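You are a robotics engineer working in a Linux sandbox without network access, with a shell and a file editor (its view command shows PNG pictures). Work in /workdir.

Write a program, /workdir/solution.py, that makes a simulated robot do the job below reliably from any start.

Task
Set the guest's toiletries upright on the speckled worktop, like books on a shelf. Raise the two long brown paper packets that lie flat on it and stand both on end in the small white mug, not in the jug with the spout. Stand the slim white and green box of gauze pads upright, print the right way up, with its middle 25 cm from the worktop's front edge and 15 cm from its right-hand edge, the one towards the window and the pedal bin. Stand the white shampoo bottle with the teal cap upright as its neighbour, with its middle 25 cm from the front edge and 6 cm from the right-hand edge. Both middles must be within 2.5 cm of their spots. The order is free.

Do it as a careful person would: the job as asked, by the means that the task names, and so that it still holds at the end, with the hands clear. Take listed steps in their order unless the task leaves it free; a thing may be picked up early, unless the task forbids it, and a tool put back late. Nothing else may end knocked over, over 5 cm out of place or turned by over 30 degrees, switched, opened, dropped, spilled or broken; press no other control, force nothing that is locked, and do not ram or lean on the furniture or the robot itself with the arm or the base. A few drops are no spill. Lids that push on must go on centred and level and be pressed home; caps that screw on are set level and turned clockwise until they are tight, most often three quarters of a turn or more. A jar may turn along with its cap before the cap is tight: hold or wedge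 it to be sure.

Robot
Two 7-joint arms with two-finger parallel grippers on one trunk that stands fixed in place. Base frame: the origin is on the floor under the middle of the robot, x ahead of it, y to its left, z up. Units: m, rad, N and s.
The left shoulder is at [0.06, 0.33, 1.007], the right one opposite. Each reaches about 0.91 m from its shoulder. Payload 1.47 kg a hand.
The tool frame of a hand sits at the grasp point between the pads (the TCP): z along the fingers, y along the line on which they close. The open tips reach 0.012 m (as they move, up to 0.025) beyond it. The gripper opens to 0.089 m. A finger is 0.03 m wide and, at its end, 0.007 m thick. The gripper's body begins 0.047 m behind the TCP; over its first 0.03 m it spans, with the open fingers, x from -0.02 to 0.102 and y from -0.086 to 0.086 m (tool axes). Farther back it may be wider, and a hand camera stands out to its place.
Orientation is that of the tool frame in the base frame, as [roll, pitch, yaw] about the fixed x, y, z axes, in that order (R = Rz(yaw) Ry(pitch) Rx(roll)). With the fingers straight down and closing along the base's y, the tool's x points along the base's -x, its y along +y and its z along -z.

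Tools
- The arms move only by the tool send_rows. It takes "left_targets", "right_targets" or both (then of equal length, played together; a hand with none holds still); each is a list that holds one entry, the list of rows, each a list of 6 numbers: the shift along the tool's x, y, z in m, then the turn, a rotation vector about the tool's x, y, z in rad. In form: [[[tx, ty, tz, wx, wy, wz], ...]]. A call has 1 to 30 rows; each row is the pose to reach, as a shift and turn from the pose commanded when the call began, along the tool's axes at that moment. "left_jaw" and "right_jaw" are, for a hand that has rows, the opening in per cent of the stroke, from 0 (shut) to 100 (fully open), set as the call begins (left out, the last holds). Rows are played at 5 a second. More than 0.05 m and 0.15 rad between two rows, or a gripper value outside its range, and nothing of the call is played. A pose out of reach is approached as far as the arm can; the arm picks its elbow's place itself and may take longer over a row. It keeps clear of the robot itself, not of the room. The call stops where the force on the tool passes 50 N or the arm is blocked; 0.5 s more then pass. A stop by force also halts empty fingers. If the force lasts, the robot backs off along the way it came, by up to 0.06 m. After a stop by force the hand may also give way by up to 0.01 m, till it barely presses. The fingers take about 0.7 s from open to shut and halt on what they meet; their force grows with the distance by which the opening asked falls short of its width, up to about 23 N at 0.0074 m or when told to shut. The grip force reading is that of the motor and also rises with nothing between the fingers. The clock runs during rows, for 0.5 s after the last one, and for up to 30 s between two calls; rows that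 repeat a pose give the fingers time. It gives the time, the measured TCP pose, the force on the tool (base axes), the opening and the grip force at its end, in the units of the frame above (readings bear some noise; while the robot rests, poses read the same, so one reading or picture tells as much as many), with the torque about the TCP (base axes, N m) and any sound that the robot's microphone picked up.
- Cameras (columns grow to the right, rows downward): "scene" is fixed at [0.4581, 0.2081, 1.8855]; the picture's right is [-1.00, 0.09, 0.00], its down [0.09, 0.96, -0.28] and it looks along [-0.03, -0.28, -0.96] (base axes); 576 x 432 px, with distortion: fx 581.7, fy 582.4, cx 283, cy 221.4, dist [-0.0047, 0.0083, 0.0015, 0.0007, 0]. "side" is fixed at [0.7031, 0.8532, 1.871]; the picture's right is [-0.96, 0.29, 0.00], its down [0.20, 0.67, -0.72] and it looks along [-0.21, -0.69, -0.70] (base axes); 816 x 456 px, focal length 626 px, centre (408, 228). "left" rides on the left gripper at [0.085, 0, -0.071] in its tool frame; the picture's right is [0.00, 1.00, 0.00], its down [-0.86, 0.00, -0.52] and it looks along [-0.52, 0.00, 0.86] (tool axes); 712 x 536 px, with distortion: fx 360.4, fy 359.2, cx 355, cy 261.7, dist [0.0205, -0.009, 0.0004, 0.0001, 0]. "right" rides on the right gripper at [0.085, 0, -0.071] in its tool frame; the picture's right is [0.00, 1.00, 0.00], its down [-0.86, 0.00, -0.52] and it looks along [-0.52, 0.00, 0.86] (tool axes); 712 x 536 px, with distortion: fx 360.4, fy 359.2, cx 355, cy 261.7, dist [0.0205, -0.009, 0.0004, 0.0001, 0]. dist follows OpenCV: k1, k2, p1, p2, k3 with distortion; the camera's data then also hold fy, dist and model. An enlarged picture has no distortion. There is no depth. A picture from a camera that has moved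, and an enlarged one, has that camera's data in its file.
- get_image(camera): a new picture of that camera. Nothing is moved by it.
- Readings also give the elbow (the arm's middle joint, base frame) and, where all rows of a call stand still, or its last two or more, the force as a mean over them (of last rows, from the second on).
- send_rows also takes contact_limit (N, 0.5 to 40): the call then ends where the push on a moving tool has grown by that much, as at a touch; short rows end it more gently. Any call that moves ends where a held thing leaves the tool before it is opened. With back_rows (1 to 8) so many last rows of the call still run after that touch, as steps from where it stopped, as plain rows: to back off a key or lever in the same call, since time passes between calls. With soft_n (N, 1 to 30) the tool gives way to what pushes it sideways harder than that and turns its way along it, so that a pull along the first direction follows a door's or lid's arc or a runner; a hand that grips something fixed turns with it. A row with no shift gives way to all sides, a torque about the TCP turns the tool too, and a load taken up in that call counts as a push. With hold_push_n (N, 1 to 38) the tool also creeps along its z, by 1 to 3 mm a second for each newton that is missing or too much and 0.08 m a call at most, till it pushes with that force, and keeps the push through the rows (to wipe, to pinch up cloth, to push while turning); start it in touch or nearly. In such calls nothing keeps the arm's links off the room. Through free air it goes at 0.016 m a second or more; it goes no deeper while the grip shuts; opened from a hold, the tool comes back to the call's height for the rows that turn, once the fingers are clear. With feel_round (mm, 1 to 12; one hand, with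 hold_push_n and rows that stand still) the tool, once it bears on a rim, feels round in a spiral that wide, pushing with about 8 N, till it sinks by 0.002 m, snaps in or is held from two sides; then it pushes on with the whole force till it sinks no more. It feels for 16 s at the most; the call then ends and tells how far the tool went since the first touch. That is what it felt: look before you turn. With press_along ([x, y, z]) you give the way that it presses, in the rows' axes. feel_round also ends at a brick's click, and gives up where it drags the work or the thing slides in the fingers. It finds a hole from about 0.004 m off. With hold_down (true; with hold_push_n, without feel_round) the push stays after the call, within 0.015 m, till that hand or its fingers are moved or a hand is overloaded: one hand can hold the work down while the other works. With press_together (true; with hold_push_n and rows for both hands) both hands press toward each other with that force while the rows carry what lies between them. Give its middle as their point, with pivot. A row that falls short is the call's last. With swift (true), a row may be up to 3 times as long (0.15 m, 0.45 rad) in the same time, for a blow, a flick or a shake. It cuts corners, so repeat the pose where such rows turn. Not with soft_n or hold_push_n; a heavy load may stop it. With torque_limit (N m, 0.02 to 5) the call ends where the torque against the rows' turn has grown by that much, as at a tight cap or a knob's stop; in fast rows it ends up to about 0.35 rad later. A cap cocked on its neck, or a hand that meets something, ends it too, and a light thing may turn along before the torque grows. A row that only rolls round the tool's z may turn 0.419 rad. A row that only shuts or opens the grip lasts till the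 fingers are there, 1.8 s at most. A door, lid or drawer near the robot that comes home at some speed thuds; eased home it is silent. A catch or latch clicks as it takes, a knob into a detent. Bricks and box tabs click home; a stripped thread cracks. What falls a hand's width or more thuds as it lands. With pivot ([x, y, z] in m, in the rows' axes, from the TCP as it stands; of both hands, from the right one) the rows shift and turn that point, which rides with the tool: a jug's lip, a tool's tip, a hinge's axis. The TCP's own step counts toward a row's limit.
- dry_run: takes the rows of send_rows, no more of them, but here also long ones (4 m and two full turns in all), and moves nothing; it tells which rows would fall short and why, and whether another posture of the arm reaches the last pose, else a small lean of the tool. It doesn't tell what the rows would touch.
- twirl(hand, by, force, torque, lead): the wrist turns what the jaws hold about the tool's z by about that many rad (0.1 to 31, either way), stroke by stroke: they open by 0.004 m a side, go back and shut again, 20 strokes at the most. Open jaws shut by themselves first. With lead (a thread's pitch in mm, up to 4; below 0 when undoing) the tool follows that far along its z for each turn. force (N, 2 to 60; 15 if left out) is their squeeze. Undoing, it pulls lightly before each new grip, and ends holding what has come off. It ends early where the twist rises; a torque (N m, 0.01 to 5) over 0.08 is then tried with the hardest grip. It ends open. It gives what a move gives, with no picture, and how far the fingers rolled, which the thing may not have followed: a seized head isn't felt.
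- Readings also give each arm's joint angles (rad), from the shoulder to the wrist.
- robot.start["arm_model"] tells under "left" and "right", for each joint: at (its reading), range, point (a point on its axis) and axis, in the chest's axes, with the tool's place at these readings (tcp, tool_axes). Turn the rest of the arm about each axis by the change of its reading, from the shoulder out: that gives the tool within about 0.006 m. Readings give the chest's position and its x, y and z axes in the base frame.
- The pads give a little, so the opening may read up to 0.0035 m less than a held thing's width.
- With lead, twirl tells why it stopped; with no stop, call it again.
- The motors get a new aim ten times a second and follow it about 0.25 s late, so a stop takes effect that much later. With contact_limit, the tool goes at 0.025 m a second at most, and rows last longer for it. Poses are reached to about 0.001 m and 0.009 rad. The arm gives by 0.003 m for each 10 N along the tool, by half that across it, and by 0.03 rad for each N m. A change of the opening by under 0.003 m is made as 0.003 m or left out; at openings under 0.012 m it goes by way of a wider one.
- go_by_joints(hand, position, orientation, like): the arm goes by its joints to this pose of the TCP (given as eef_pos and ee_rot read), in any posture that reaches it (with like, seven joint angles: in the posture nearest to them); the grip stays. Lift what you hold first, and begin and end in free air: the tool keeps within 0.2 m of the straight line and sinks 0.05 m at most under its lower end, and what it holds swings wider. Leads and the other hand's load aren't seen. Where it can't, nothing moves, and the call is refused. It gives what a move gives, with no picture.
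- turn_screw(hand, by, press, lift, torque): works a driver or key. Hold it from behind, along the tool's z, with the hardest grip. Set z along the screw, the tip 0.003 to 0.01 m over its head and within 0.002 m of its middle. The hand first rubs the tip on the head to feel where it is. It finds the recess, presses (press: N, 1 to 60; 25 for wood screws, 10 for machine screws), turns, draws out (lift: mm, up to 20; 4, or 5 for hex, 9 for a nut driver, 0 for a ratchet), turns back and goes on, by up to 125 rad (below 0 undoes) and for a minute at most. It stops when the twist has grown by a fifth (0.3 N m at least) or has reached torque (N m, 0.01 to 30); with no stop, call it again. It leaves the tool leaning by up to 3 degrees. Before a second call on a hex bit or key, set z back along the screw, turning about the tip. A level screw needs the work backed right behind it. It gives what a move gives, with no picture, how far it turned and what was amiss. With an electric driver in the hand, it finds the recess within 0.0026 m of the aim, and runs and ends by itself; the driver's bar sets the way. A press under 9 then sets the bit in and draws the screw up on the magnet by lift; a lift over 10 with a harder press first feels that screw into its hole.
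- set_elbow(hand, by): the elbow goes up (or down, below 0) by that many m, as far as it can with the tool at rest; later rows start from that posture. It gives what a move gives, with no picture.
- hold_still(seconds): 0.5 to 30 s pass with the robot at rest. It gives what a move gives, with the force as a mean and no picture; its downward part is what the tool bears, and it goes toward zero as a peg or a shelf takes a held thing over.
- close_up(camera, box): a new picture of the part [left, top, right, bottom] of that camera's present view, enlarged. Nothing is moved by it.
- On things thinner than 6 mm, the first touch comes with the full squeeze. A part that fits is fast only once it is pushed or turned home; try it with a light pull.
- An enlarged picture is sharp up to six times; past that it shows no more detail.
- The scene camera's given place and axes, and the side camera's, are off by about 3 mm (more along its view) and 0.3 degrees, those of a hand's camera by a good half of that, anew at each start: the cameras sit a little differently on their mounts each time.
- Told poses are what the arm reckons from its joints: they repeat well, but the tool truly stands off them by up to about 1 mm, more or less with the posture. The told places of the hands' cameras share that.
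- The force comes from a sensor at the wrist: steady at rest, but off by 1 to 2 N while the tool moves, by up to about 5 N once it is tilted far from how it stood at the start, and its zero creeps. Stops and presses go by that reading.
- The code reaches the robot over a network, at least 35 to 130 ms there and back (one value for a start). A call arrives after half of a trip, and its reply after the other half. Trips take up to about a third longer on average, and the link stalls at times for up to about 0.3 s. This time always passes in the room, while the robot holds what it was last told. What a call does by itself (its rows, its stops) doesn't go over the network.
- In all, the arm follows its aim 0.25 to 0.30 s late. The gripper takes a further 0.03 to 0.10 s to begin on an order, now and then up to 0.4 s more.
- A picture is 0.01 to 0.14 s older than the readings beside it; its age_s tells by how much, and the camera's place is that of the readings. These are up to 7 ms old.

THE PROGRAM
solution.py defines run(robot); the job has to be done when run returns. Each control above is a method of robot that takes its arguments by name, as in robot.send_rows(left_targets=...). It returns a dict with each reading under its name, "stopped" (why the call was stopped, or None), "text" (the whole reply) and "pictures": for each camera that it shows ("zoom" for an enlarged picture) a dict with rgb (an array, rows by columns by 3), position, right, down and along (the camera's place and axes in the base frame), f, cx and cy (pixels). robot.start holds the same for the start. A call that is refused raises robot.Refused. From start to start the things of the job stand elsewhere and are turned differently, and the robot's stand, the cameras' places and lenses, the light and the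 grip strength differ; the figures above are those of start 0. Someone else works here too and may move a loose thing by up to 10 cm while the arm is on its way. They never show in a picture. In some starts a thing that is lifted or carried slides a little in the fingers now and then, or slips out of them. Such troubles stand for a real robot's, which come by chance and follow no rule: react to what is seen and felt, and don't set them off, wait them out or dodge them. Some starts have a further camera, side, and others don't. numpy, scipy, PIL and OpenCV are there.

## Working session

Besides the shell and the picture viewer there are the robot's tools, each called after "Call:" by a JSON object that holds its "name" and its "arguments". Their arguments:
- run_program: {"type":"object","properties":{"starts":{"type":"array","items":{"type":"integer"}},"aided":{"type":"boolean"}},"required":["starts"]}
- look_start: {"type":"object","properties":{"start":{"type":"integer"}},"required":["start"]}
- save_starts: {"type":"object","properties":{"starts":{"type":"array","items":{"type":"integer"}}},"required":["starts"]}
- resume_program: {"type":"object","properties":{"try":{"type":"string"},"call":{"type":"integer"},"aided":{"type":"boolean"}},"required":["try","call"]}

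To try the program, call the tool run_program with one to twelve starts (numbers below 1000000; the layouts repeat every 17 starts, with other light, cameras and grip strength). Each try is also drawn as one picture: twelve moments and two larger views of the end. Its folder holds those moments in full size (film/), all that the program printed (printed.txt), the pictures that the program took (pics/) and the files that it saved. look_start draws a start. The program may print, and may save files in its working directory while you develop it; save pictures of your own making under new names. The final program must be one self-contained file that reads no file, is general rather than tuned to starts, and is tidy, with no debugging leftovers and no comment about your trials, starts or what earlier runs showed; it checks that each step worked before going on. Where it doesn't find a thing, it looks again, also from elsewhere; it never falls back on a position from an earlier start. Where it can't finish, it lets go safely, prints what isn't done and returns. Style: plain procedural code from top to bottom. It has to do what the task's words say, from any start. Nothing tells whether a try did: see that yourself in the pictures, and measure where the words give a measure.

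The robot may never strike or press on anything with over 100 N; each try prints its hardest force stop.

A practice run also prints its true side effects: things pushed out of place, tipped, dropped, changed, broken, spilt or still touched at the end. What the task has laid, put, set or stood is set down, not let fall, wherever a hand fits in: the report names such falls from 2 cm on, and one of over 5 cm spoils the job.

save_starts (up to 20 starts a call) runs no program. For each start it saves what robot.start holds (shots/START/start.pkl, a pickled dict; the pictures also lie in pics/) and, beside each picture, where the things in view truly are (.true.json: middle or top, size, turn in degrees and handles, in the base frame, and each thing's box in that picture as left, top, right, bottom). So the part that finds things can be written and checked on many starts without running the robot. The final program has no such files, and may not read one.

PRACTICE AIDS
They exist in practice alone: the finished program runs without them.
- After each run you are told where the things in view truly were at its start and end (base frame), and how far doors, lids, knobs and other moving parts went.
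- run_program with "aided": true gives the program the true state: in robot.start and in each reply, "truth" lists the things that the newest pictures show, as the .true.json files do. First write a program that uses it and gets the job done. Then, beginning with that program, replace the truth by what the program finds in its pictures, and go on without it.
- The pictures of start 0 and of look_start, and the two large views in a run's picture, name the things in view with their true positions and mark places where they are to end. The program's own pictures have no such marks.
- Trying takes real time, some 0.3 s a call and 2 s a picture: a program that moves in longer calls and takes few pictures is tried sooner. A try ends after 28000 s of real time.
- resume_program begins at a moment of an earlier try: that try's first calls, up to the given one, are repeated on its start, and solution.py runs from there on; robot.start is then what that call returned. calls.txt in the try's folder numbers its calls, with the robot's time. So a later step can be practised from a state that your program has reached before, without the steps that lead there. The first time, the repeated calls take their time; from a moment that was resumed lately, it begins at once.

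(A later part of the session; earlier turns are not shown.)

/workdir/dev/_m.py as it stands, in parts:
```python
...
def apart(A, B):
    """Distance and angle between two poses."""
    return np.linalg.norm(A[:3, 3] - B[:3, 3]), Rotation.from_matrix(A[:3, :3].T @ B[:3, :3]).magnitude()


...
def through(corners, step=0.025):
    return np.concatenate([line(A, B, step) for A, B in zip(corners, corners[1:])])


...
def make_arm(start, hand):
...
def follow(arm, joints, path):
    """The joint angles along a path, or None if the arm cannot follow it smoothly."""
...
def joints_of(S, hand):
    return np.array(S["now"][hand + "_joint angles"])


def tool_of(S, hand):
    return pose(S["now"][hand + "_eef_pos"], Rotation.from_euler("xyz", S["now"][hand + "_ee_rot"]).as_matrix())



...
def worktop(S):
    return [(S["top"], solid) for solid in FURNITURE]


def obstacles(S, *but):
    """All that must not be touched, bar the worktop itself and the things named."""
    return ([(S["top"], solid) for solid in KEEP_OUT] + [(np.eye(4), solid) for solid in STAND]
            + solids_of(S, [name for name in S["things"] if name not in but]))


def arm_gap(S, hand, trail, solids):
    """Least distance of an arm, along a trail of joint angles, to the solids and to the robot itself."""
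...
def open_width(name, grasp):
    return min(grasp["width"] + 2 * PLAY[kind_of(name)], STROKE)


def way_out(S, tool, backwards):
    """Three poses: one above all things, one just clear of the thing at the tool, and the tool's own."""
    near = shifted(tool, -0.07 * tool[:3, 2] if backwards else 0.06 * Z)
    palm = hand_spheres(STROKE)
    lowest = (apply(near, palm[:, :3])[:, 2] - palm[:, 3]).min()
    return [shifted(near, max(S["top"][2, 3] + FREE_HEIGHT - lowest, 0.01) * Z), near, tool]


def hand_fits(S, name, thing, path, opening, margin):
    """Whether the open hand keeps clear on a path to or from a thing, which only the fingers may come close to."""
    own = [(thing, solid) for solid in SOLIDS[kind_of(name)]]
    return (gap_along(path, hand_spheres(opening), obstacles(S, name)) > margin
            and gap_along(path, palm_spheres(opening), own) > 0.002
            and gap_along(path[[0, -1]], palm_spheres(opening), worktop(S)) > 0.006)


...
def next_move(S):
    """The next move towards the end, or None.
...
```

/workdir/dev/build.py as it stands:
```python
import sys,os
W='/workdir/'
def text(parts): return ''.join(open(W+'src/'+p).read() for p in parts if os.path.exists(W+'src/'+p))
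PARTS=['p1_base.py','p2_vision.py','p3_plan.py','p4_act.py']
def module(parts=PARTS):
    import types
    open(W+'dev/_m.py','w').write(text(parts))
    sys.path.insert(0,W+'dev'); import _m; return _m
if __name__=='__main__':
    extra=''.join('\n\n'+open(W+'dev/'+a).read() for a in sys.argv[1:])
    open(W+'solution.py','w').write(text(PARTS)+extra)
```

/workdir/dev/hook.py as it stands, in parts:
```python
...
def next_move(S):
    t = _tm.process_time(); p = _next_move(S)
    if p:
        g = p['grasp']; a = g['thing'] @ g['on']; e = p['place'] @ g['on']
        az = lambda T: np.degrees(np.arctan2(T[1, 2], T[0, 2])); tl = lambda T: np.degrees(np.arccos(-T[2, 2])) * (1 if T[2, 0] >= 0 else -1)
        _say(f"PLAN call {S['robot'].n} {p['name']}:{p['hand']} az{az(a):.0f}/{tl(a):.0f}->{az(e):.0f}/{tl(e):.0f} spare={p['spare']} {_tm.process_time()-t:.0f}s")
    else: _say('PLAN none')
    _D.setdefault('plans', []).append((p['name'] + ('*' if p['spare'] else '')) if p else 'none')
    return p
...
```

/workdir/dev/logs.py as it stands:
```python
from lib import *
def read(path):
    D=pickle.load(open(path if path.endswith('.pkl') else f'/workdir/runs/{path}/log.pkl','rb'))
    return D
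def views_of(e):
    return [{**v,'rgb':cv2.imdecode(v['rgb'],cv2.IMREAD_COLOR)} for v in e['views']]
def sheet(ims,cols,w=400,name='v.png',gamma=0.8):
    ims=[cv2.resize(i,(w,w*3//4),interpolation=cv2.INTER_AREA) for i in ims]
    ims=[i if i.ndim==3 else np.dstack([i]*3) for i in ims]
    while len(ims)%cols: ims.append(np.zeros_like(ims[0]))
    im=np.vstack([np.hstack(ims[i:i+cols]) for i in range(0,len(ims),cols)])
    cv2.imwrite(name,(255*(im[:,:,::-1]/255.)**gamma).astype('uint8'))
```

Call:
{"name": "run_program", "arguments": {"starts": [137,138,139,140,141,142,143,144,145]}}

```text
start 137: the program ran to its end; ended at 349 s after 199 calls; force stops 0; side effects: none; picture: runs/027_start137/film.png
truly, at the start (base frame, m): dental kit packet middle [0.41, 0.16, 0.776], turned -90.0 degrees; mug middle [0.601, 0.028, 0.817], turned 177.0 degrees; comb packet middle [0.561, -0.089, 0.774], turned -81.0 degrees; shampoo bottle middle [0.433, -0.184, 0.867], turned -90.0 degrees; wash cupboard worktop top [0.559, -0.012, 0.77], turned -90.0 degrees; box of gauze pads middle [0.404, 0.002, 0.822], turned 0.0 degrees; shampoo bottle flip lid middle [0.433, -0.184, 0.97], turned to -0.0 degrees (shut 0.0, open 150.0); white jug middle [0.4, 0.292, 0.843], turned -60.0 degrees; kettle lid middle [0.661, 0.329, 0.985], turned to -0.0 degrees (shut 0.0, open 82.0); kettle switch middle [0.563, 0.277, 0.808], turned to 0.0 degrees (shut 0.0, open 14.0); sponge middle [0.515, 0.3, 0.786]; lid middle [0.75, 0.05, 1.036], turned -90.0 degrees; kettle middle [0.66, 0.301, 0.884], turned -90.0 degrees
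truly, at the end (base frame, m): dental kit packet middle [0.591, 0.034, 0.874], turned 76.0 degrees; mug middle [0.601, 0.028, 0.817], turned 177.0 degrees; comb packet middle [0.648, 0.019, 0.872], turned 75.0 degrees; shampoo bottle middle [0.538, -0.171, 0.867], turned 177.0 degrees; wash cupboard worktop top [0.559, -0.012, 0.77], turned -90.0 degrees; box of gauze pads middle [0.526, -0.083, 0.822], turned 0.0 degrees; shampoo bottle flip lid middle [0.538, -0.17, 0.97], turned to -0.0 degrees (shut 0.0, open 150.0); white jug middle [0.4, 0.292, 0.843], turned -60.0 degrees; kettle lid middle [0.661, 0.329, 0.985], turned to -0.0 degrees (shut 0.0, open 82.0)
truly, parts that move: shampoo bottle flip lid turns from 0 (shut) to 150 (open) degrees: -0 at the start, -0 to -0 on the way, -0 at the end; kettle lid turns from 0 (shut) to 82 (open) degrees: -0 at the start, -0 to -0 on the way, -0 at the end; kettle switch turns from 0 (shut) to 14 (open) degrees: 0 at the start, 0 to 0 on the way, 0 at the end; spray bottle trigger turns from 0 (shut) to 20 (open) degrees: -0 at the start, -0 to -0 on the way, -0 at the end; shower gel bottle flip lid turns from 0 (shut) to 150 (open) degrees: -0 at the start, -0 to -0 on the way, -0 at the end; wash cupboard drawer slides from 0 (shut) to 415 (open) mm: 0 at the start, 0 to 0 on the way, 0 at the end; top drawer unit drawer slides from 0 (shut) to 415 (open) mm: 0 at the start, 0 to 0 on the way, 0 at the end
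Both packets stand in the mug, box and bottle on their spots.

start 138: the program ran to its end; ended at 297 s after 168 calls; force stops 0; side effects: none; picture: runs/027_start138/film.png
truly, at the start (base frame, m): dental kit packet middle [0.375, 0.14, 0.776], turned 83.0 degrees; mug middle [0.56, 0.11, 0.817], turned -155.0 degrees; comb packet middle [0.374, 0.001, 0.774], turned 88.0 degrees; shampoo bottle middle [0.434, -0.175, 0.867], turned -90.0 degrees; wash cupboard worktop top [0.559, -0.012, 0.77], turned -90.0 degrees; box of gauze pads middle [0.407, -0.052, 0.822], turned 0.0 degrees; shampoo bottle flip lid middle [0.434, -0.175, 0.97], turned to -0.0 degrees (shut 0.0, open 150.0); white jug middle [0.4, 0.292, 0.843], turned -60.0 degrees; shower gel bottle flip lid middle [0.75, -0.2, 0.95], turned to -0.0 degrees (shut 0.0, open 150.0); kettle lid middle [0.661, 0.329, 0.985], turned to -0.0 degrees (shut 0.0, open 82.0); lid middle [0.75, 0.05, 1.036], turned -90.0 degrees; kettle switch middle [0.563, 0.277, 0.808], turned to 0.0 degrees (shut 0.0, open 14.0); sponge middle [0.515, 0.3, 0.786]; shower gel bottle middle [0.75, -0.2, 0.858], turned -80.0 degrees
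truly, at the end (base frame, m): dental kit packet middle [0.604, 0.127, 0.874], turned -75.0 degrees; mug middle [0.56, 0.11, 0.817], turned -155.0 degrees; comb packet middle [0.547, 0.114, 0.872], turned -79.0 degrees; shampoo bottle middle [0.531, -0.18, 0.867], turned -177.0 degrees; wash cupboard worktop top [0.559, -0.012, 0.77], turned -90.0 degrees; box of gauze pads middle [0.532, -0.09, 0.822], turned 0.0 degrees; shampoo bottle flip lid middle [0.531, -0.179, 0.97], turned to -0.0 degrees (shut 0.0, open 150.0); white jug middle [0.4, 0.292, 0.843], turned -60.0 degrees; kettle lid middle [0.661, 0.329, 0.985], turned to -0.0 degrees (shut 0.0, open 82.0)
truly, parts that move: shampoo bottle flip lid turns from 0 (shut) to 150 (open) degrees: -0 at the start, -0 to -0 on the way, -0 at the end; shower gel bottle flip lid turns from 0 (shut) to 150 (open) degrees: -0 at the start, -0 to -0 on the way, -0 at the end; kettle lid turns from 0 (shut) to 82 (open) degrees: -0 at the start, -0 to -0 on the way, -0 at the end; kettle switch turns from 0 (shut) to 14 (open) degrees: 0 at the start, 0 to 0 on the way, 0 at the end; spray bottle trigger turns from 0 (shut) to 20 (open) degrees: -0 at the start, -0 to -0 on the way, -0 at the end; wash cupboard drawer slides from 0 (shut) to 415 (open) mm: 0 at the start, 0 to 0 on the way, 0 at the end; top drawer unit drawer slides from 0 (shut) to 415 (open) mm: 0 at the start, 0 to 0 on the way, 0 at the end
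Both packets stand in the mug, box and bottle on their spots.

start 139: the program ran to its end; ended at 302 s after 173 calls; force stops 0; side effects: none; picture: runs/027_start139/film.png
truly, at the start (base frame, m): dental kit packet middle [0.46, 0.21, 0.776], turned -90.0 degrees; mug middle [0.686, 0.076, 0.817], turned -84.0 degrees; comb packet middle [0.524, 0.051, 0.774], turned -177.0 degrees; shampoo bottle middle [0.373, -0.109, 0.867], turned -90.0 degrees; wash cupboard worktop top [0.609, 0.038, 0.77], turned -90.0 degrees; box of gauze pads middle [0.451, 0.112, 0.822], turned 0.0 degrees; shampoo bottle flip lid middle [0.373, -0.109, 0.97], turned to -0.0 degrees (shut 0.0, open 150.0); white jug middle [0.45, 0.342, 0.843], turned -60.0 degrees; shower gel bottle flip lid middle [0.8, -0.15, 0.95], turned to -0.0 degrees (shut 0.0, open 150.0); shower gel bottle middle [0.8, -0.15, 0.858], turned -80.0 degrees; kettle lid middle [0.711, 0.38, 0.985], turned to -0.0 degrees (shut 0.0, open 82.0)
truly, at the end (base frame, m): dental kit packet middle [0.716, 0.102, 0.874], turned 98.0 degrees; mug middle [0.689, 0.078, 0.817], turned -85.0 degrees; comb packet middle [0.661, 0.094, 0.859], turned 95.0 degrees; shampoo bottle middle [0.582, -0.124, 0.867], turned -178.0 degrees; wash cupboard worktop top [0.609, 0.038, 0.77], turned -90.0 degrees; box of gauze pads middle [0.598, -0.043, 0.822], turned 3.0 degrees; shampoo bottle flip lid middle [0.582, -0.124, 0.97], turned to -0.0 degrees (shut 0.0, open 150.0); white jug middle [0.45, 0.342, 0.843], turned -60.0 degrees; kettle lid middle [0.711, 0.38, 0.985], turned to -0.0 degrees (shut 0.0, open 82.0)
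truly, parts that move: shampoo bottle flip lid turns from 0 (shut) to 150 (open) degrees: -0 at the start, -0 to -0 on the way, -0 at the end; shower gel bottle flip lid turns from 0 (shut) to 150 (open) degrees: -0 at the start, -0 to -0 on the way, -0 at the end; kettle lid turns from 0 (shut) to 82 (open) degrees: -0 at the start, -0 to -0 on the way, -0 at the end; kettle switch turns from 0 (shut) to 14 (open) degrees: 0 at the start, 0 to 0 on the way, 0 at the end; wash cupboard drawer slides from 0 (shut) to 415 (open) mm: 0 at the start, 0 to 0 on the way, 0 at the end; top drawer unit drawer slides from 0 (shut) to 415 (open) mm: 0 at the start, 0 to 0 on the way, 0 at the end
Both packets stand in the mug, box and bottle on their spots.

start 140: the program ran to its end; ended at 299 s after 169 calls; force stops 0; side effects: none; picture: runs/027_start140/film.png
truly, at the start (base frame, m): dental kit packet middle [0.46, 0.16, 0.776], turned -90.0 degrees; mug middle [0.674, 0.027, 0.817], turned -170.0 degrees; comb packet middle [0.515, -0.148, 0.774], turned 147.0 degrees; shampoo bottle middle [0.387, -0.184, 0.867], turned -90.0 degrees; wash cupboard worktop top [0.609, -0.012, 0.77], turned -90.0 degrees; box of gauze pads middle [0.438, -0.031, 0.822], turned 0.0 degrees; shampoo bottle flip lid middle [0.387, -0.184, 0.97], turned to -0.0 degrees (shut 0.0, open 150.0); white jug middle [0.45, 0.292, 0.843], turned -60.0 degrees; lid middle [0.8, 0.05, 1.036], turned -90.0 degrees; kettle lid middle [0.711, 0.329, 0.985], turned to -0.0 degrees (shut 0.0, open 82.0); kettle switch middle [0.613, 0.277, 0.808], turned to 0.0 degrees (shut 0.0, open 14.0); sponge middle [0.565, 0.3, 0.786]
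truly, at the end (base frame, m): dental kit packet middle [0.719, 0.041, 0.874], turned 109.0 degrees; mug middle [0.674, 0.027, 0.817], turned -170.0 degrees; comb packet middle [0.663, 0.033, 0.871], turned 86.0 degrees; shampoo bottle middle [0.581, -0.177, 0.867], turned 178.0 degrees; wash cupboard worktop top [0.609, -0.012, 0.77], turned -90.0 degrees; box of gauze pads middle [0.582, -0.087, 0.822], turned 0.0 degrees; shampoo bottle flip lid middle [0.581, -0.176, 0.97], turned to -0.0 degrees (shut 0.0, open 150.0); white jug middle [0.45, 0.292, 0.843], turned -60.0 degrees; kettle lid middle [0.711, 0.329, 0.985], turned to -0.0 degrees (shut 0.0, open 82.0)
truly, parts that move: shampoo bottle flip lid turns from 0 (shut) to 150 (open) degrees: -0 at the start, -0 to -0 on the way, -0 at the end; kettle lid turns from 0 (shut) to 82 (open) degrees: -0 at the start, -0 to -0 on the way, -0 at the end; kettle switch turns from 0 (shut) to 14 (open) degrees: 0 at the start, 0 to 0 on the way, 0 at the end; shower gel bottle flip lid turns from 0 (shut) to 150 (open) degrees: -0 at the start, -0 to -0 on the way, -0 at the end; wash cupboard drawer slides from 0 (shut) to 415 (open) mm: 0 at the start, 0 to 0 on the way, 0 at the end; top drawer unit drawer slides from 0 (shut) to 415 (open) mm: 0 at the start, 0 to 0 on the way, 0 at the end
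Both packets stand in the mug, box and bottle on their spots.

start 141: the program ran to its end; ended at 296 s after 168 calls; force stops 0; side effects: none; picture: runs/027_start141/film.png
truly, at the start (base frame, m): dental kit packet middle [0.445, 0.102, 0.776], turned -91.0 degrees; mug middle [0.661, -0.006, 0.817], turned 18.0 degrees; comb packet middle [0.46, 0.01, 0.774], turned -90.0 degrees; shampoo bottle middle [0.466, -0.204, 0.867], turned -90.0 degrees; wash cupboard worktop top [0.609, -0.062, 0.77], turned -90.0 degrees; box of gauze pads middle [0.467, -0.045, 0.822], turned 0.0 degrees; shampoo bottle flip lid middle [0.466, -0.204, 0.97], turned to -0.0 degrees (shut 0.0, open 150.0); white jug middle [0.45, 0.242, 0.843], turned -60.0 degrees; kettle lid middle [0.711, 0.279, 0.985], turned to -0.0 degrees (shut 0.0, open 82.0); kettle switch middle [0.613, 0.227, 0.808], turned to 0.0 degrees (shut 0.0, open 14.0); sponge middle [0.565, 0.25, 0.786]; lid middle [0.8, 0.0, 1.036], turned -90.0 degrees; shower gel bottle flip lid middle [0.8, -0.25, 0.95], turned to -0.0 degrees (shut 0.0, open 150.0)
truly, at the end (base frame, m): dental kit packet middle [0.672, -0.004, 0.874], turned 105.0 degrees; mug middle [0.661, -0.006, 0.817], turned 18.0 degrees; comb packet middle [0.616, -0.02, 0.872], turned 106.0 degrees; shampoo bottle middle [0.585, -0.23, 0.867], turned -178.0 degrees; wash cupboard worktop top [0.609, -0.062, 0.77], turned -90.0 degrees; box of gauze pads middle [0.586, -0.138, 0.822], turned -1.0 degrees; shampoo bottle flip lid middle [0.585, -0.23, 0.97], turned to -0.0 degrees (shut 0.0, open 150.0); white jug middle [0.45, 0.242, 0.843], turned -60.0 degrees; kettle lid middle [0.711, 0.279, 0.985],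 turned to -0.0 degrees (shut 0.0, open 82.0)
truly, parts that move: shampoo bottle flip lid turns from 0 (shut) to 150 (open) degrees: -0 at the start, -0 to -0 on the way, -0 at the end; kettle lid turns from 0 (shut) to 82 (open) degrees: -0 at the start, -0 to -0 on the way, -0 at the end; kettle switch turns from 0 (shut) to 14 (open) degrees: 0 at the start, 0 to 0 on the way, 0 at the end; shower gel bottle flip lid turns from 0 (shut) to 150 (open) degrees: -0 at the start, -0 to -0 on the way, -0 at the end; wash cupboard drawer slides from 0 (shut) to 415 (open) mm: 0 at the start, 0 to 0 on the way, 0 at the end; top drawer unit drawer slides from 0 (shut) to 415 (open) mm: 0 at the start, 0 to 0 on the way, 0 at the end
Both packets stand in the mug, box and bottle on their spots.

start 142: the program ran to its end; ended at 340 s after 202 calls; force stops 0; side effects: none; picture: runs/027_start142/film.png
truly, at the start (base frame, m): dental kit packet middle [0.46, 0.16, 0.776], turned -90.0 degrees; mug middle [0.673, 0.1, 0.817], turned -175.0 degrees; comb packet middle [0.404, 0.044, 0.774], turned 131.0 degrees; shampoo bottle middle [0.483, -0.15, 0.867], turned -90.0 degrees; wash cupboard worktop top [0.609, -0.012, 0.77], turned -90.0 degrees; box of gauze pads middle [0.426, -0.081, 0.822], turned 0.0 degrees; shampoo bottle flip lid middle [0.483, -0.15, 0.97], turned to -0.0 degrees (shut 0.0, open 150.0); white jug middle [0.45, 0.292, 0.843], turned -60.0 degrees; kettle lid middle [0.711, 0.329, 0.985], turned to -0.0 degrees (shut 0.0, open 82.0)
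truly, at the end (base frame, m): dental kit packet middle [0.665, 0.101, 0.874], turned 103.0 degrees; mug middle [0.673, 0.1, 0.817], turned -175.0 degrees; comb packet middle [0.721, 0.102, 0.872], turned -90.0 degrees; shampoo bottle middle [0.581, -0.183, 0.867], turned -179.0 degrees; wash cupboard worktop top [0.609, -0.012, 0.77], turned -90.0 degrees; box of gauze pads middle [0.58, -0.088, 0.822], turned 0.0 degrees; shampoo bottle flip lid middle [0.581, -0.182, 0.97], turned to -0.0 degrees (shut 0.0, open 150.0); white jug middle [0.45, 0.292, 0.843], turned -60.0 degrees; kettle lid middle [0.711, 0.329, 0.985], turned to -0.0 degrees (shut 0.0, open 82.0)
truly, parts that move: shampoo bottle flip lid turns from 0 (shut) to 150 (open) degrees: -0 at the start, -0 to -0 on the way, -0 at the end; kettle lid turns from 0 (shut) to 82 (open) degrees: -0 at the start, -0 to -0 on the way, -0 at the end; kettle switch turns from 0 (shut) to 14 (open) degrees: 0 at the start, 0 to 0 on the way, 0 at the end; shower gel bottle flip lid turns from 0 (shut) to 150 (open) degrees: -0 at the start, -0 to -0 on the way, -0 at the end; wash cupboard drawer slides from 0 (shut) to 415 (open) mm: 0 at the start, 0 to 0 on the way, 0 at the end; top drawer unit drawer slides from 0 (shut) to 415 (open) mm: 0 at the start, 0 to 0 on the way, 0 at the end
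Both packets stand in the mug, box and bottle on their spots.

start 143: the program ran to its end; ended at 683 s after 373 calls; force stops 0; side effects: none; picture: runs/027_start143/film.png
truly, at the start (base frame, m): dental kit packet middle [0.46, 0.16, 0.776], turned -90.0 degrees; mug middle [0.668, 0.121, 0.817], turned 1.0 degrees; comb packet middle [0.488, 0.029, 0.774], turned -180.0 degrees; shampoo bottle middle [0.357, -0.183, 0.867], turned -90.0 degrees; wash cupboard worktop top [0.609, -0.012, 0.77], turned -90.0 degrees; box of gauze pads middle [0.417, -0.119, 0.822], turned 0.0 degrees; shampoo bottle flip lid middle [0.357, -0.183, 0.97], turned to -0.0 degrees (shut 0.0, open 150.0); white jug middle [0.45, 0.292, 0.843], turned -60.0 degrees; kettle lid middle [0.711, 0.329, 0.985], turned to -0.0 degrees (shut 0.0, open 82.0); sponge middle [0.565, 0.3, 0.786]; kettle switch middle [0.613, 0.277, 0.808], turned to 0.0 degrees (shut 0.0, open 14.0)
truly, at the end (base frame, m): dental kit packet middle [0.676, 0.135, 0.874], turned 120.0 degrees; mug middle [0.668, 0.121, 0.817], turned 1.0 degrees; comb packet middle [0.62, 0.12, 0.871], turned 91.0 degrees; shampoo bottle middle [0.357, -0.183, 0.867], turned -90.0 degrees; wash cupboard worktop top [0.609, -0.012, 0.77], turned -90.0 degrees; box of gauze pads middle [0.582, -0.091, 0.822], turned 179.0 degrees; shampoo bottle flip lid middle [0.357, -0.183, 0.97], turned to -0.0 degrees (shut 0.0, open 150.0); white jug middle [0.45, 0.292, 0.843], turned -60.0 degrees; kettle lid middle [0.711, 0.329, 0.985], turned to -0.0 degrees (shut 0.0, open 82.0)
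truly, parts that move: shampoo bottle flip lid turns from 0 (shut) to 150 (open) degrees: -0 at the start, -0 to -0 on the way, -0 at the end; kettle lid turns from 0 (shut) to 82 (open) degrees: -0 at the start, -0 to -0 on the way, -0 at the end; kettle switch turns from 0 (shut) to 14 (open) degrees: 0 at the start, 0 to 0 on the way, 0 at the end; shower gel bottle flip lid turns from 0 (shut) to 150 (open) degrees: -0 at the start, -0 to -0 on the way, -0 at the end; wash cupboard drawer slides from 0 (shut) to 415 (open) mm: 0 at the start, 0 to 0 on the way, 0 at the end; top drawer unit drawer slides from 0 (shut) to 415 (open) mm: 0 at the start, 0 to 0 on the way, 0 at the end; spray bottle trigger turns from 0 (shut) to 20 (open) degrees: -0 at the start, -0 to -0 on the way, -0 at the end
Not done: bottle

start 144: the program ran to its end; ended at 314 s after 179 calls; force stops 0; side effects: none; picture: runs/027_start144/film.png
truly, at the start (base frame, m): dental kit packet middle [0.46, 0.16, 0.776], turned -90.0 degrees; mug middle [0.646, 0.029, 0.817], turned 118.0 degrees; comb packet middle [0.426, 0.003, 0.774], turned -98.0 degrees; shampoo bottle middle [0.501, -0.157, 0.867], turned -90.0 degrees; wash cupboard worktop top [0.609, -0.012, 0.77], turned -90.0 degrees; box of gauze pads middle [0.434, -0.079, 0.822], turned 0.0 degrees; shampoo bottle flip lid middle [0.501, -0.157, 0.97], turned to -0.0 degrees (shut 0.0, open 150.0); white jug middle [0.45, 0.292, 0.843], turned -60.0 degrees; kettle lid middle [0.711, 0.329, 0.985], turned to -0.0 degrees (shut 0.0, open 82.0)
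truly, at the end (base frame, m): dental kit packet middle [0.682, 0.022, 0.874], turned 108.0 degrees; mug middle [0.646, 0.029, 0.817], turned 118.0 degrees; comb packet middle [0.627, 0.009, 0.872], turned 105.0 degrees; shampoo bottle middle [0.583, -0.178, 0.867], turned 177.0 degrees; wash cupboard worktop top [0.609, -0.012, 0.77], turned -90.0 degrees; box of gauze pads middle [0.577, -0.079, 0.822], turned -60.0 degrees; shampoo bottle flip lid middle [0.583, -0.178, 0.97], turned to -0.0 degrees (shut 0.0, open 150.0); white jug middle [0.45, 0.292, 0.843], turned -60.0 degrees; kettle lid middle [0.711, 0.329, 0.985], turned to -0.0 degrees (shut 0.0, open 82.0)
truly, parts that move: shampoo bottle flip lid turns from 0 (shut) to 150 (open) degrees: -0 at the start, -0 to -0 on the way, -0 at the end; kettle lid turns from 0 (shut) to 82 (open) degrees: -0 at the start, -0 to -0 on the way, -0 at the end; kettle switch turns from 0 (shut) to 14 (open) degrees: 0 at the start, 0 to 0 on the way, 0 at the end; shower gel bottle flip lid turns from 0 (shut) to 150 (open) degrees: -0 at the start, -0 to -0 on the way, -0 at the end; wash cupboard drawer slides from 0 (shut) to 415 (open) mm: 0 at the start, 0 to 0 on the way, 0 at the end; top drawer unit drawer slides from 0 (shut) to 415 (open) mm: 0 at the start, 0 to 0 on the way, 0 at the end
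Both packets stand in the mug, box and bottle on their spots.

start 145: the program ran to its end; ended at 278 s after 163 calls; force stops 0; side effects: none; picture: runs/027_start145/film.png
truly, at the start (base frame, m): dental kit packet middle [0.41, 0.21, 0.776], turned -90.0 degrees; mug middle [0.64, 0.06, 0.817], turned 87.0 degrees; comb packet middle [0.392, 0.122, 0.774], turned 106.0 degrees; shampoo bottle middle [0.408, -0.111, 0.867], turned -90.0 degrees; wash cupboard worktop top [0.559, 0.038, 0.77], turned -90.0 degrees; box of gauze pads middle [0.402, -0.002, 0.822], turned 0.0 degrees; shampoo bottle flip lid middle [0.408, -0.111, 0.97], turned to -0.0 degrees (shut 0.0, open 150.0); white jug middle [0.4, 0.342, 0.843], turned -60.0 degrees; kettle lid middle [0.661, 0.38, 0.985], turned to -0.0 degrees (shut 0.0, open 82.0); lid middle [0.75, 0.1, 1.036], turned -90.0 degrees; shower gel bottle flip lid middle [0.75, -0.15, 0.95], turned to -0.0 degrees (shut 0.0, open 150.0); nail brush middle [0.74, 0.245, 1.387], turned -10.0 degrees
truly, at the end (base frame, m): dental kit packet middle [0.668, 0.044, 0.874], turned 92.0 degrees; mug middle [0.64, 0.06, 0.817], turned 87.0 degrees; comb packet middle [0.611, 0.043, 0.872], turned -89.0 degrees; shampoo bottle middle [0.532, -0.13, 0.867], turned 180.0 degrees; wash cupboard worktop top [0.559, 0.038, 0.77], turned -90.0 degrees; box of gauze pads middle [0.527, -0.029, 0.822], turned -1.0 degrees; shampoo bottle flip lid middle [0.532, -0.129, 0.97], turned to -0.0 degrees (shut 0.0, open 150.0); white jug middle [0.4, 0.342, 0.843], turned -60.0 degrees; kettle lid middle [0.661, 0.38, 0.985], turned to -0.0 degrees (shut 0.0, open 82.0)
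truly, parts that move: shampoo bottle flip lid turns from 0 (shut) to 150 (open) degrees: -0 at the start, -0 to -0 on the way, -0 at the end; kettle lid turns from 0 (shut) to 82 (open) degrees: -0 at the start, -0 to -0 on the way, -0 at the end; shower gel bottle flip lid turns from 0 (shut) to 150 (open) degrees: -0 at the start, -0 to -0 on the way, -0 at the end; kettle switch turns from 0 (shut) to 14 (open) degrees: 0 at the start, 0 to 0 on the way, 0 at the end; wash cupboard drawer slides from 0 (shut) to 415 (open) mm: 0 at the start, 0 to 0 on the way, 0 at the end; top drawer unit drawer slides from 0 (shut) to 415 (open) mm: 0 at the start, 0 to 0 on the way, 0 at the end
Both packets stand in the mug, box and bottle on their spots.
```

View /workdir/runs/027_start143/film.png

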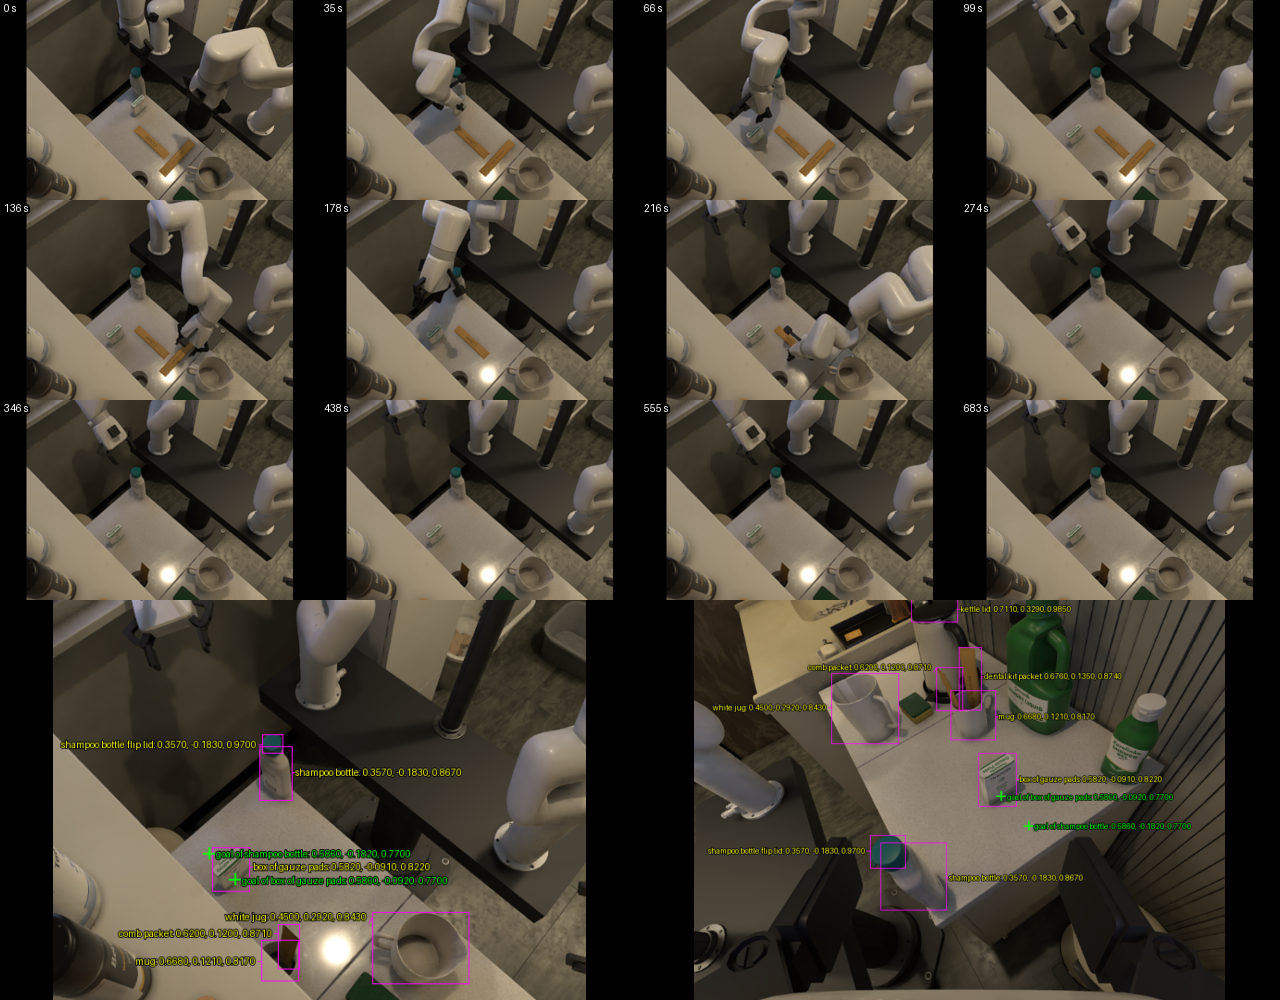

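```bash
cd /workdir/dev; cp ../solution.py final_candidate_2.py; sed -i 's/np.arccos(-T\[2, 2\])/np.arccos(np.clip(-T[2, 2], -1, 1))/' hook.py; python build.py hook.py; awk '{print $4}' ../runs/027_start143/calls.txt | cut -c1 | tr -d '\n'; echo; sed -n 45,70p ../runs/027_start143/calls.txt
```

```text
ggcggcgcggcggsccsccssccssccssccssccsssgcggcggcggcgsccsssggcggcggcggcgggsccsccssccssccssccssccssssggcggcggcggcggsccsccssccssccssccssccssssgcggcggcggcgsccsssggcggcggcggcgsccsssggcggcggcggcgsccsssggcggcggcggcgsccsssgcggcggcggcgsccsssggcggcggcggcgsccsssggcggcggcggcgsccsssggcggcggcggcgsccsssgcggcggcggcgsccsssggcggcggcggcgsccsssggcggcggcggcgsccsssggcggcggcggcgsccsssgcggcggcggc
45 78.1 s go_by_joints
46 78.2 s close_up
47 80.5 s go_by_joints
48 82.7 s go_by_joints
49 82.8 s close_up
50 93.2 s go_by_joints
51 94.8 s send_rows
52 94.8 s close_up
53 94.9 s close_up
54 97.3 s send_rows
55 99.1 s send_rows
56 100.8 s send_rows
57 102.4 s go_by_joints
58 104.0 s go_by_joints
59 104.1 s close_up
60 106.1 s go_by_joints
61 108.1 s go_by_joints
62 108.2 s close_up
63 110.5 s go_by_joints
64 112.8 s go_by_joints
65 112.8 s close_up
66 115.2 s go_by_joints
67 117.4 s go_by_joints
68 117.5 s close_up
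69 126.2 s go_by_joints
70 128.0 s go_by_joints
```

Call:
{"name": "run_program", "arguments": {"starts": [143,144], "aided": true}}

```text
start 143: the program ran to its end; ended at 708 s after 390 calls; force stops 0; side effects: none; picture: runs/028_start143/film.png
truly, at the start (base frame, m): dental kit packet middle [0.46, 0.16, 0.776], turned -90.0 degrees; mug middle [0.668, 0.121, 0.817], turned 1.0 degrees; comb packet middle [0.488, 0.029, 0.774], turned -180.0 degrees; shampoo bottle middle [0.357, -0.183, 0.867], turned -90.0 degrees; wash cupboard worktop top [0.609, -0.012, 0.77], turned -90.0 degrees; box of gauze pads middle [0.417, -0.119, 0.822], turned 0.0 degrees; shampoo bottle flip lid middle [0.357, -0.183, 0.97], turned to -0.0 degrees (shut 0.0, open 150.0); white jug middle [0.45, 0.292, 0.843], turned -60.0 degrees; kettle lid middle [0.711, 0.329, 0.985], turned to -0.0 degrees (shut 0.0, open 82.0); sponge middle [0.565, 0.3, 0.786]; kettle switch middle [0.613, 0.277, 0.808], turned to 0.0 degrees (shut 0.0, open 14.0)
truly, at the end (base frame, m): dental kit packet middle [0.677, 0.134, 0.874], turned 118.0 degrees; mug middle [0.668, 0.121, 0.817], turned 1.0 degrees; comb packet middle [0.622, 0.12, 0.872], turned 96.0 degrees; shampoo bottle middle [0.582, -0.178, 0.867], turned 1.0 degrees; wash cupboard worktop top [0.609, -0.012, 0.77], turned -90.0 degrees; box of gauze pads middle [0.582, -0.091, 0.822], turned 180.0 degrees; shampoo bottle flip lid middle [0.582, -0.178, 0.97], turned to -0.0 degrees (shut 0.0, open 150.0); white jug middle [0.45, 0.292, 0.843], turned -60.0 degrees; kettle lid middle [0.711, 0.329, 0.985], turned to -0.0 degrees (shut 0.0, open 82.0)
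truly, parts that move: shampoo bottle flip lid turns from 0 (shut) to 150 (open) degrees: -0 at the start, -0 to -0 on the way, -0 at the end; kettle lid turns from 0 (shut) to 82 (open) degrees: -0 at the start, -0 to -0 on the way, -0 at the end; kettle switch turns from 0 (shut) to 14 (open) degrees: 0 at the start, 0 to 0 on the way, 0 at the end; shower gel bottle flip lid turns from 0 (shut) to 150 (open) degrees: -0 at the start, -0 to -0 on the way, -0 at the end; wash cupboard drawer slides from 0 (shut) to 415 (open) mm: 0 at the start, 0 to 0 on the way, 0 at the end; top drawer unit drawer slides from 0 (shut) to 415 (open) mm: 0 at the start, 0 to 0 on the way, 0 at the end; spray bottle trigger turns from 0 (shut) to 20 (open) degrees: -0 at the start, -0 to -0 on the way, -0 at the end
Both packets stand in the mug, box and bottle on their spots.
['box', 'bottle(x)', 'packet 1', 'packet 2', 'bottle(x)', 'bottle(x)', 'bottle(x)', 'bottle(x)', 'bottle(x)', 'bottle(x)', 'bottle(x)', 'bottle(x)', 'bottle(x)', 'bottle(x)', 'bottle(x)', 'bottle'] cpu 168 looks 53 leans [1, 2]

start 144: the program ran to its end; ended at 298 s after 167 calls; force stops 0; side effects: none; picture: runs/028_start144/film.png
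truly, at the start (base frame, m): dental kit packet middle [0.46, 0.16, 0.776], turned -90.0 degrees; mug middle [0.646, 0.029, 0.817], turned 118.0 degrees; comb packet middle [0.426, 0.003, 0.774], turned -98.0 degrees; shampoo bottle middle [0.501, -0.157, 0.867], turned -90.0 degrees; wash cupboard worktop top [0.609, -0.012, 0.77], turned -90.0 degrees; box of gauze pads middle [0.434, -0.079, 0.822], turned 0.0 degrees; shampoo bottle flip lid middle [0.501, -0.157, 0.97], turned to -0.0 degrees (shut 0.0, open 150.0); white jug middle [0.45, 0.292, 0.843], turned -60.0 degrees; kettle lid middle [0.711, 0.329, 0.985], turned to -0.0 degrees (shut 0.0, open 82.0)
truly, at the end (base frame, m): dental kit packet middle [0.678, 0.022, 0.861], turned 118.0 degrees; mug middle [0.646, 0.029, 0.817], turned 118.0 degrees; comb packet middle [0.626, 0.005, 0.872], turned 104.0 degrees; shampoo bottle middle [0.583, -0.177, 0.867], turned 179.0 degrees; wash cupboard worktop top [0.609, -0.012, 0.77], turned -90.0 degrees; box of gauze pads middle [0.575, -0.099, 0.822], turned -179.0 degrees; shampoo bottle flip lid middle [0.583, -0.177, 0.97], turned to -0.0 degrees (shut 0.0, open 150.0); white jug middle [0.45, 0.292, 0.843], turned -60.0 degrees; kettle lid middle [0.711, 0.329, 0.985], turned to -0.0 degrees (shut 0.0, open 82.0)
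truly, parts that move: shampoo bottle flip lid turns from 0 (shut) to 150 (open) degrees: -0 at the start, -0 to -0 on the way, -0 at the end; kettle lid turns from 0 (shut) to 82 (open) degrees: -0 at the start, -0 to -0 on the way, -0 at the end; kettle switch turns from 0 (shut) to 14 (open) degrees: 0 at the start, 0 to 0 on the way, 0 at the end; shower gel bottle flip lid turns from 0 (shut) to 150 (open) degrees: -0 at the start, -0 to -0 on the way, -0 at the end; wash cupboard drawer slides from 0 (shut) to 415 (open) mm: 0 at the start, 0 to 0 on the way, 0 at the end; top drawer unit drawer slides from 0 (shut) to 415 (open) mm: 0 at the start, 0 to 0 on the way, 0 at the end
Both packets stand in the mug, box and bottle on their spots.
['box', 'bottle', 'packet 1', 'packet 2', 'none'] cpu 56 looks 28 leans [32, 2]
```

```bash
cd /workdir/runs; sed -n '/PLAN.*bottle/,$p' 028_start143/notes.txt | grep -v "packet" | cut -c1-200 | head -70
```

```text
PLAN call 49 bottle:right az92/-45->-0/-45 spare=False 0s
 take False 0.0836 0.0 call 53
   S4 9 call 68 
   w 10 call 74 
   w 11 call 77 
   w 12 call 81 
 take True 0.0384 13.5 call 82
  stop 91 send_rows stopped in row 28 (right hand): the force on the tool changed by as much as | [[0.6559, 0.123, 0.9164]]
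 set_down True dz -0.0022 F [1.5, 0.9, 1.1] open 0.0384 call 91
 stands_well True bottom 0.0067 off [0.003 0.008]
   w 17 call 114 
   w 18 call 117 jug (0.43,23)
   w 19 call 121 
 take True 0.0384 12.9 call 122
  stop 131 send_rows stopped in row 26 (left hand): the force on the tool changed by as much as  | [[0.5982, 0.1152, 0.9101]]
 set_down True dz 0.0041 F [-0.5, 4.0, 2.0] open 0.0384 call 131
 stands_well True bottom 0.0046 off [0.002 0.04 ]
PLAN call 149 bottle:right az94/-45->-0/-45 spare=False 0s
   w 24 call 153 
 take False 0.0844 0.3 call 153
PLAN call 167 bottle:right az92/-45->0/-45 spare=False 0s
   w 26 call 171 
 take False 0.0844 0.1 call 171
PLAN call 186 bottle:right az94/-45->0/-45 spare=False 0s
   w 28 call 190 mug err7 (0.56,62)
 take False 0.0844 0.1 call 190
PLAN call 204 bottle:right az97/-45->-0/-45 spare=False 0s
   w 30 call 208 mug err6 (0.53,70)
 take False 0.0844 0.1 call 208
PLAN call 222 bottle:right az92/-45->0/-45 spare=False 0s
 take False 0.0844 0.2 call 226
PLAN call 241 bottle:right az96/-45->0/-45 spare=False 0s
 take False 0.0844 0.0 call 245
PLAN call 259 bottle:right az91/-45->0/-45 spare=False 0s
 take False 0.0844 0.1 call 263
PLAN call 278 bottle:right az90/-45->-0/-45 spare=False 1s
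 take False 0.0844 0.1 call 282
PLAN call 297 bottle:right az95/-45->-0/-45 spare=False 0s
 take False 0.0844 0.1 call 301
PLAN call 315 bottle:right az92/-45->-0/-45 spare=False 0s
 take False 0.0844 0.0 call 319
PLAN call 334 bottle:right az94/-45->-0/-45 spare=False 0s
 take False 0.0844 0.0 call 338
PLAN call 352 bottle:right az-91/-45->-0/-45 spare=False 1s
 take True 0.0431 27.5 call 365
  stop 374 send_rows stopped in row 2 (right hand): the force on the tool changed by as much as  | [[0.5713, -0.1805, 0.9025]]
 set_down True dz -0.0033 F [0.6, 0.6, -1.8] open 0.0431 call 374
 stands_well True bottom -0.0017 off [0.002 0.02 ]
```

```bash
cd /workdir/dev; export OMP_NUM_THREADS=1 OPENBLAS_NUM_THREADS=1; cat > w25.py <<'EOF'
from vis import *
D=read('/workdir/runs/028_start143/log.pkl'); L=D['log']
arm={h:M.make_arm(D['start'],h) for h in M.HANDS}
def st(e): return {'now':e['now'],'arm':arm,'top':e['top'],'things':dict(e['after']),'held':None,'tries':dict.fromkeys(M.TO_DO,0),'aside':[],'fell':dict.fromkeys(M.TO_DO,False)}
k=0
for i,e in enumerate(L[:-1]):
    if not e['search']: continue
    S=st(e); p=M.next_move(S)
    if not p or p['name']!='bottle': continue
    h=p['hand']; S2=st(L[i+1]); g=p['grasp']
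    corners=M.way_out(S2,S2['things']['bottle']@g['on'],True); op=M.open_width('bottle',g)
    path=M.through([M.tool_of(S2,h)]+corners[1:],0.015)
    q=M.joints_of(S2,h); tr=M.follow(arm[h],q,path)
    print(i,'planned',p['route'][-1],'\n    actual ',q,'apart',np.round(M.apart(M.tool_of(S2,h),corners[0]),3),'fits',M.hand_fits(S2,'bottle',S2['things']['bottle'],path,op,0.001),'follow',tr is not None, tr is not None and (M.arm_gap(S2,h,tr[::-2],M.obstacles(S2)+M.worktop(S2)),tr.max(0),tr.min(0)))
    c0=M.way_out(S,g['thing']@g['on'],True); t0=M.follow(arm[h],p['route'][-1],M.through(c0)); print('    plan trail',t0.max(0),t0.min(0),M.arm_gap(S,h,t0[::-2],M.obstacles(S)+M.worktop(S)))
    k+=1
    if k>3: break
print(arm['right']['limits'].T)
EOF
python w25.py
```

```text
7 planned [-0.904 -0.604  0.495  2.428  0.917  1.749  0.922] 
    actual  [-0.934 -0.613  0.515  2.426  0.925  1.765  0.911] apart [0.004 0.035] fits True follow False False
    plan trail [-0.836 -0.474  0.756  2.687  1.134  1.698  0.888] [-0.91  -0.591  0.519  2.475  0.926  1.345  0.769] 0.06844371669459942
9 planned [-0.247 -0.457  0.     2.408  0.724  1.539  1.056] 
    actual  [ 1.178  0.244 -0.084  1.71  -0.635  0.986  1.408] apart [0.408 1.926] fits False follow False False
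    plan trail [-0.152 -0.3    0.121  2.666  0.921  1.49   1.019] [-0.246 -0.441  0.006  2.452  0.731  1.142  0.856] 0.06844371974809267
16 planned [-0.901 -0.601  0.496  2.427  0.918  1.745  0.924] 
    actual  [-0.586 -0.517 -0.087  2.307  1.063  1.641 -1.63 ] apart [0.168 2.644] fits True follow True (np.float64(0.04820225493767244), array([-0.601, -0.471,  0.761,  2.684,  1.135,  1.616,  0.786]), array([-0.91 , -0.716, -0.064,  2.338,  0.947,  1.342, -1.538]))
    plan trail [-0.833 -0.469  0.757  2.684  1.134  1.695  0.89 ] [-0.907 -0.588  0.52   2.473  0.927  1.34   0.771] 0.0684437839383916
23 planned [-0.249 -0.497 -0.003  2.442  0.737  1.517  1.089] 
    actual  [-0.246 -0.496 -0.007  2.44   0.737  1.518  1.091] apart [0.006 0.062] fits True follow False False
    plan trail [-0.149 -0.329  0.123  2.695  0.95   1.468  1.051] [-0.248 -0.481  0.003  2.487  0.745  1.118  0.879] 0.06844392789408098
[[-2.904 -1.875 -2.904  0.5   -2.904 -0.9   -2.904]
 [ 2.904  1.909  2.904  2.7    2.904  2.5    2.904]]
```

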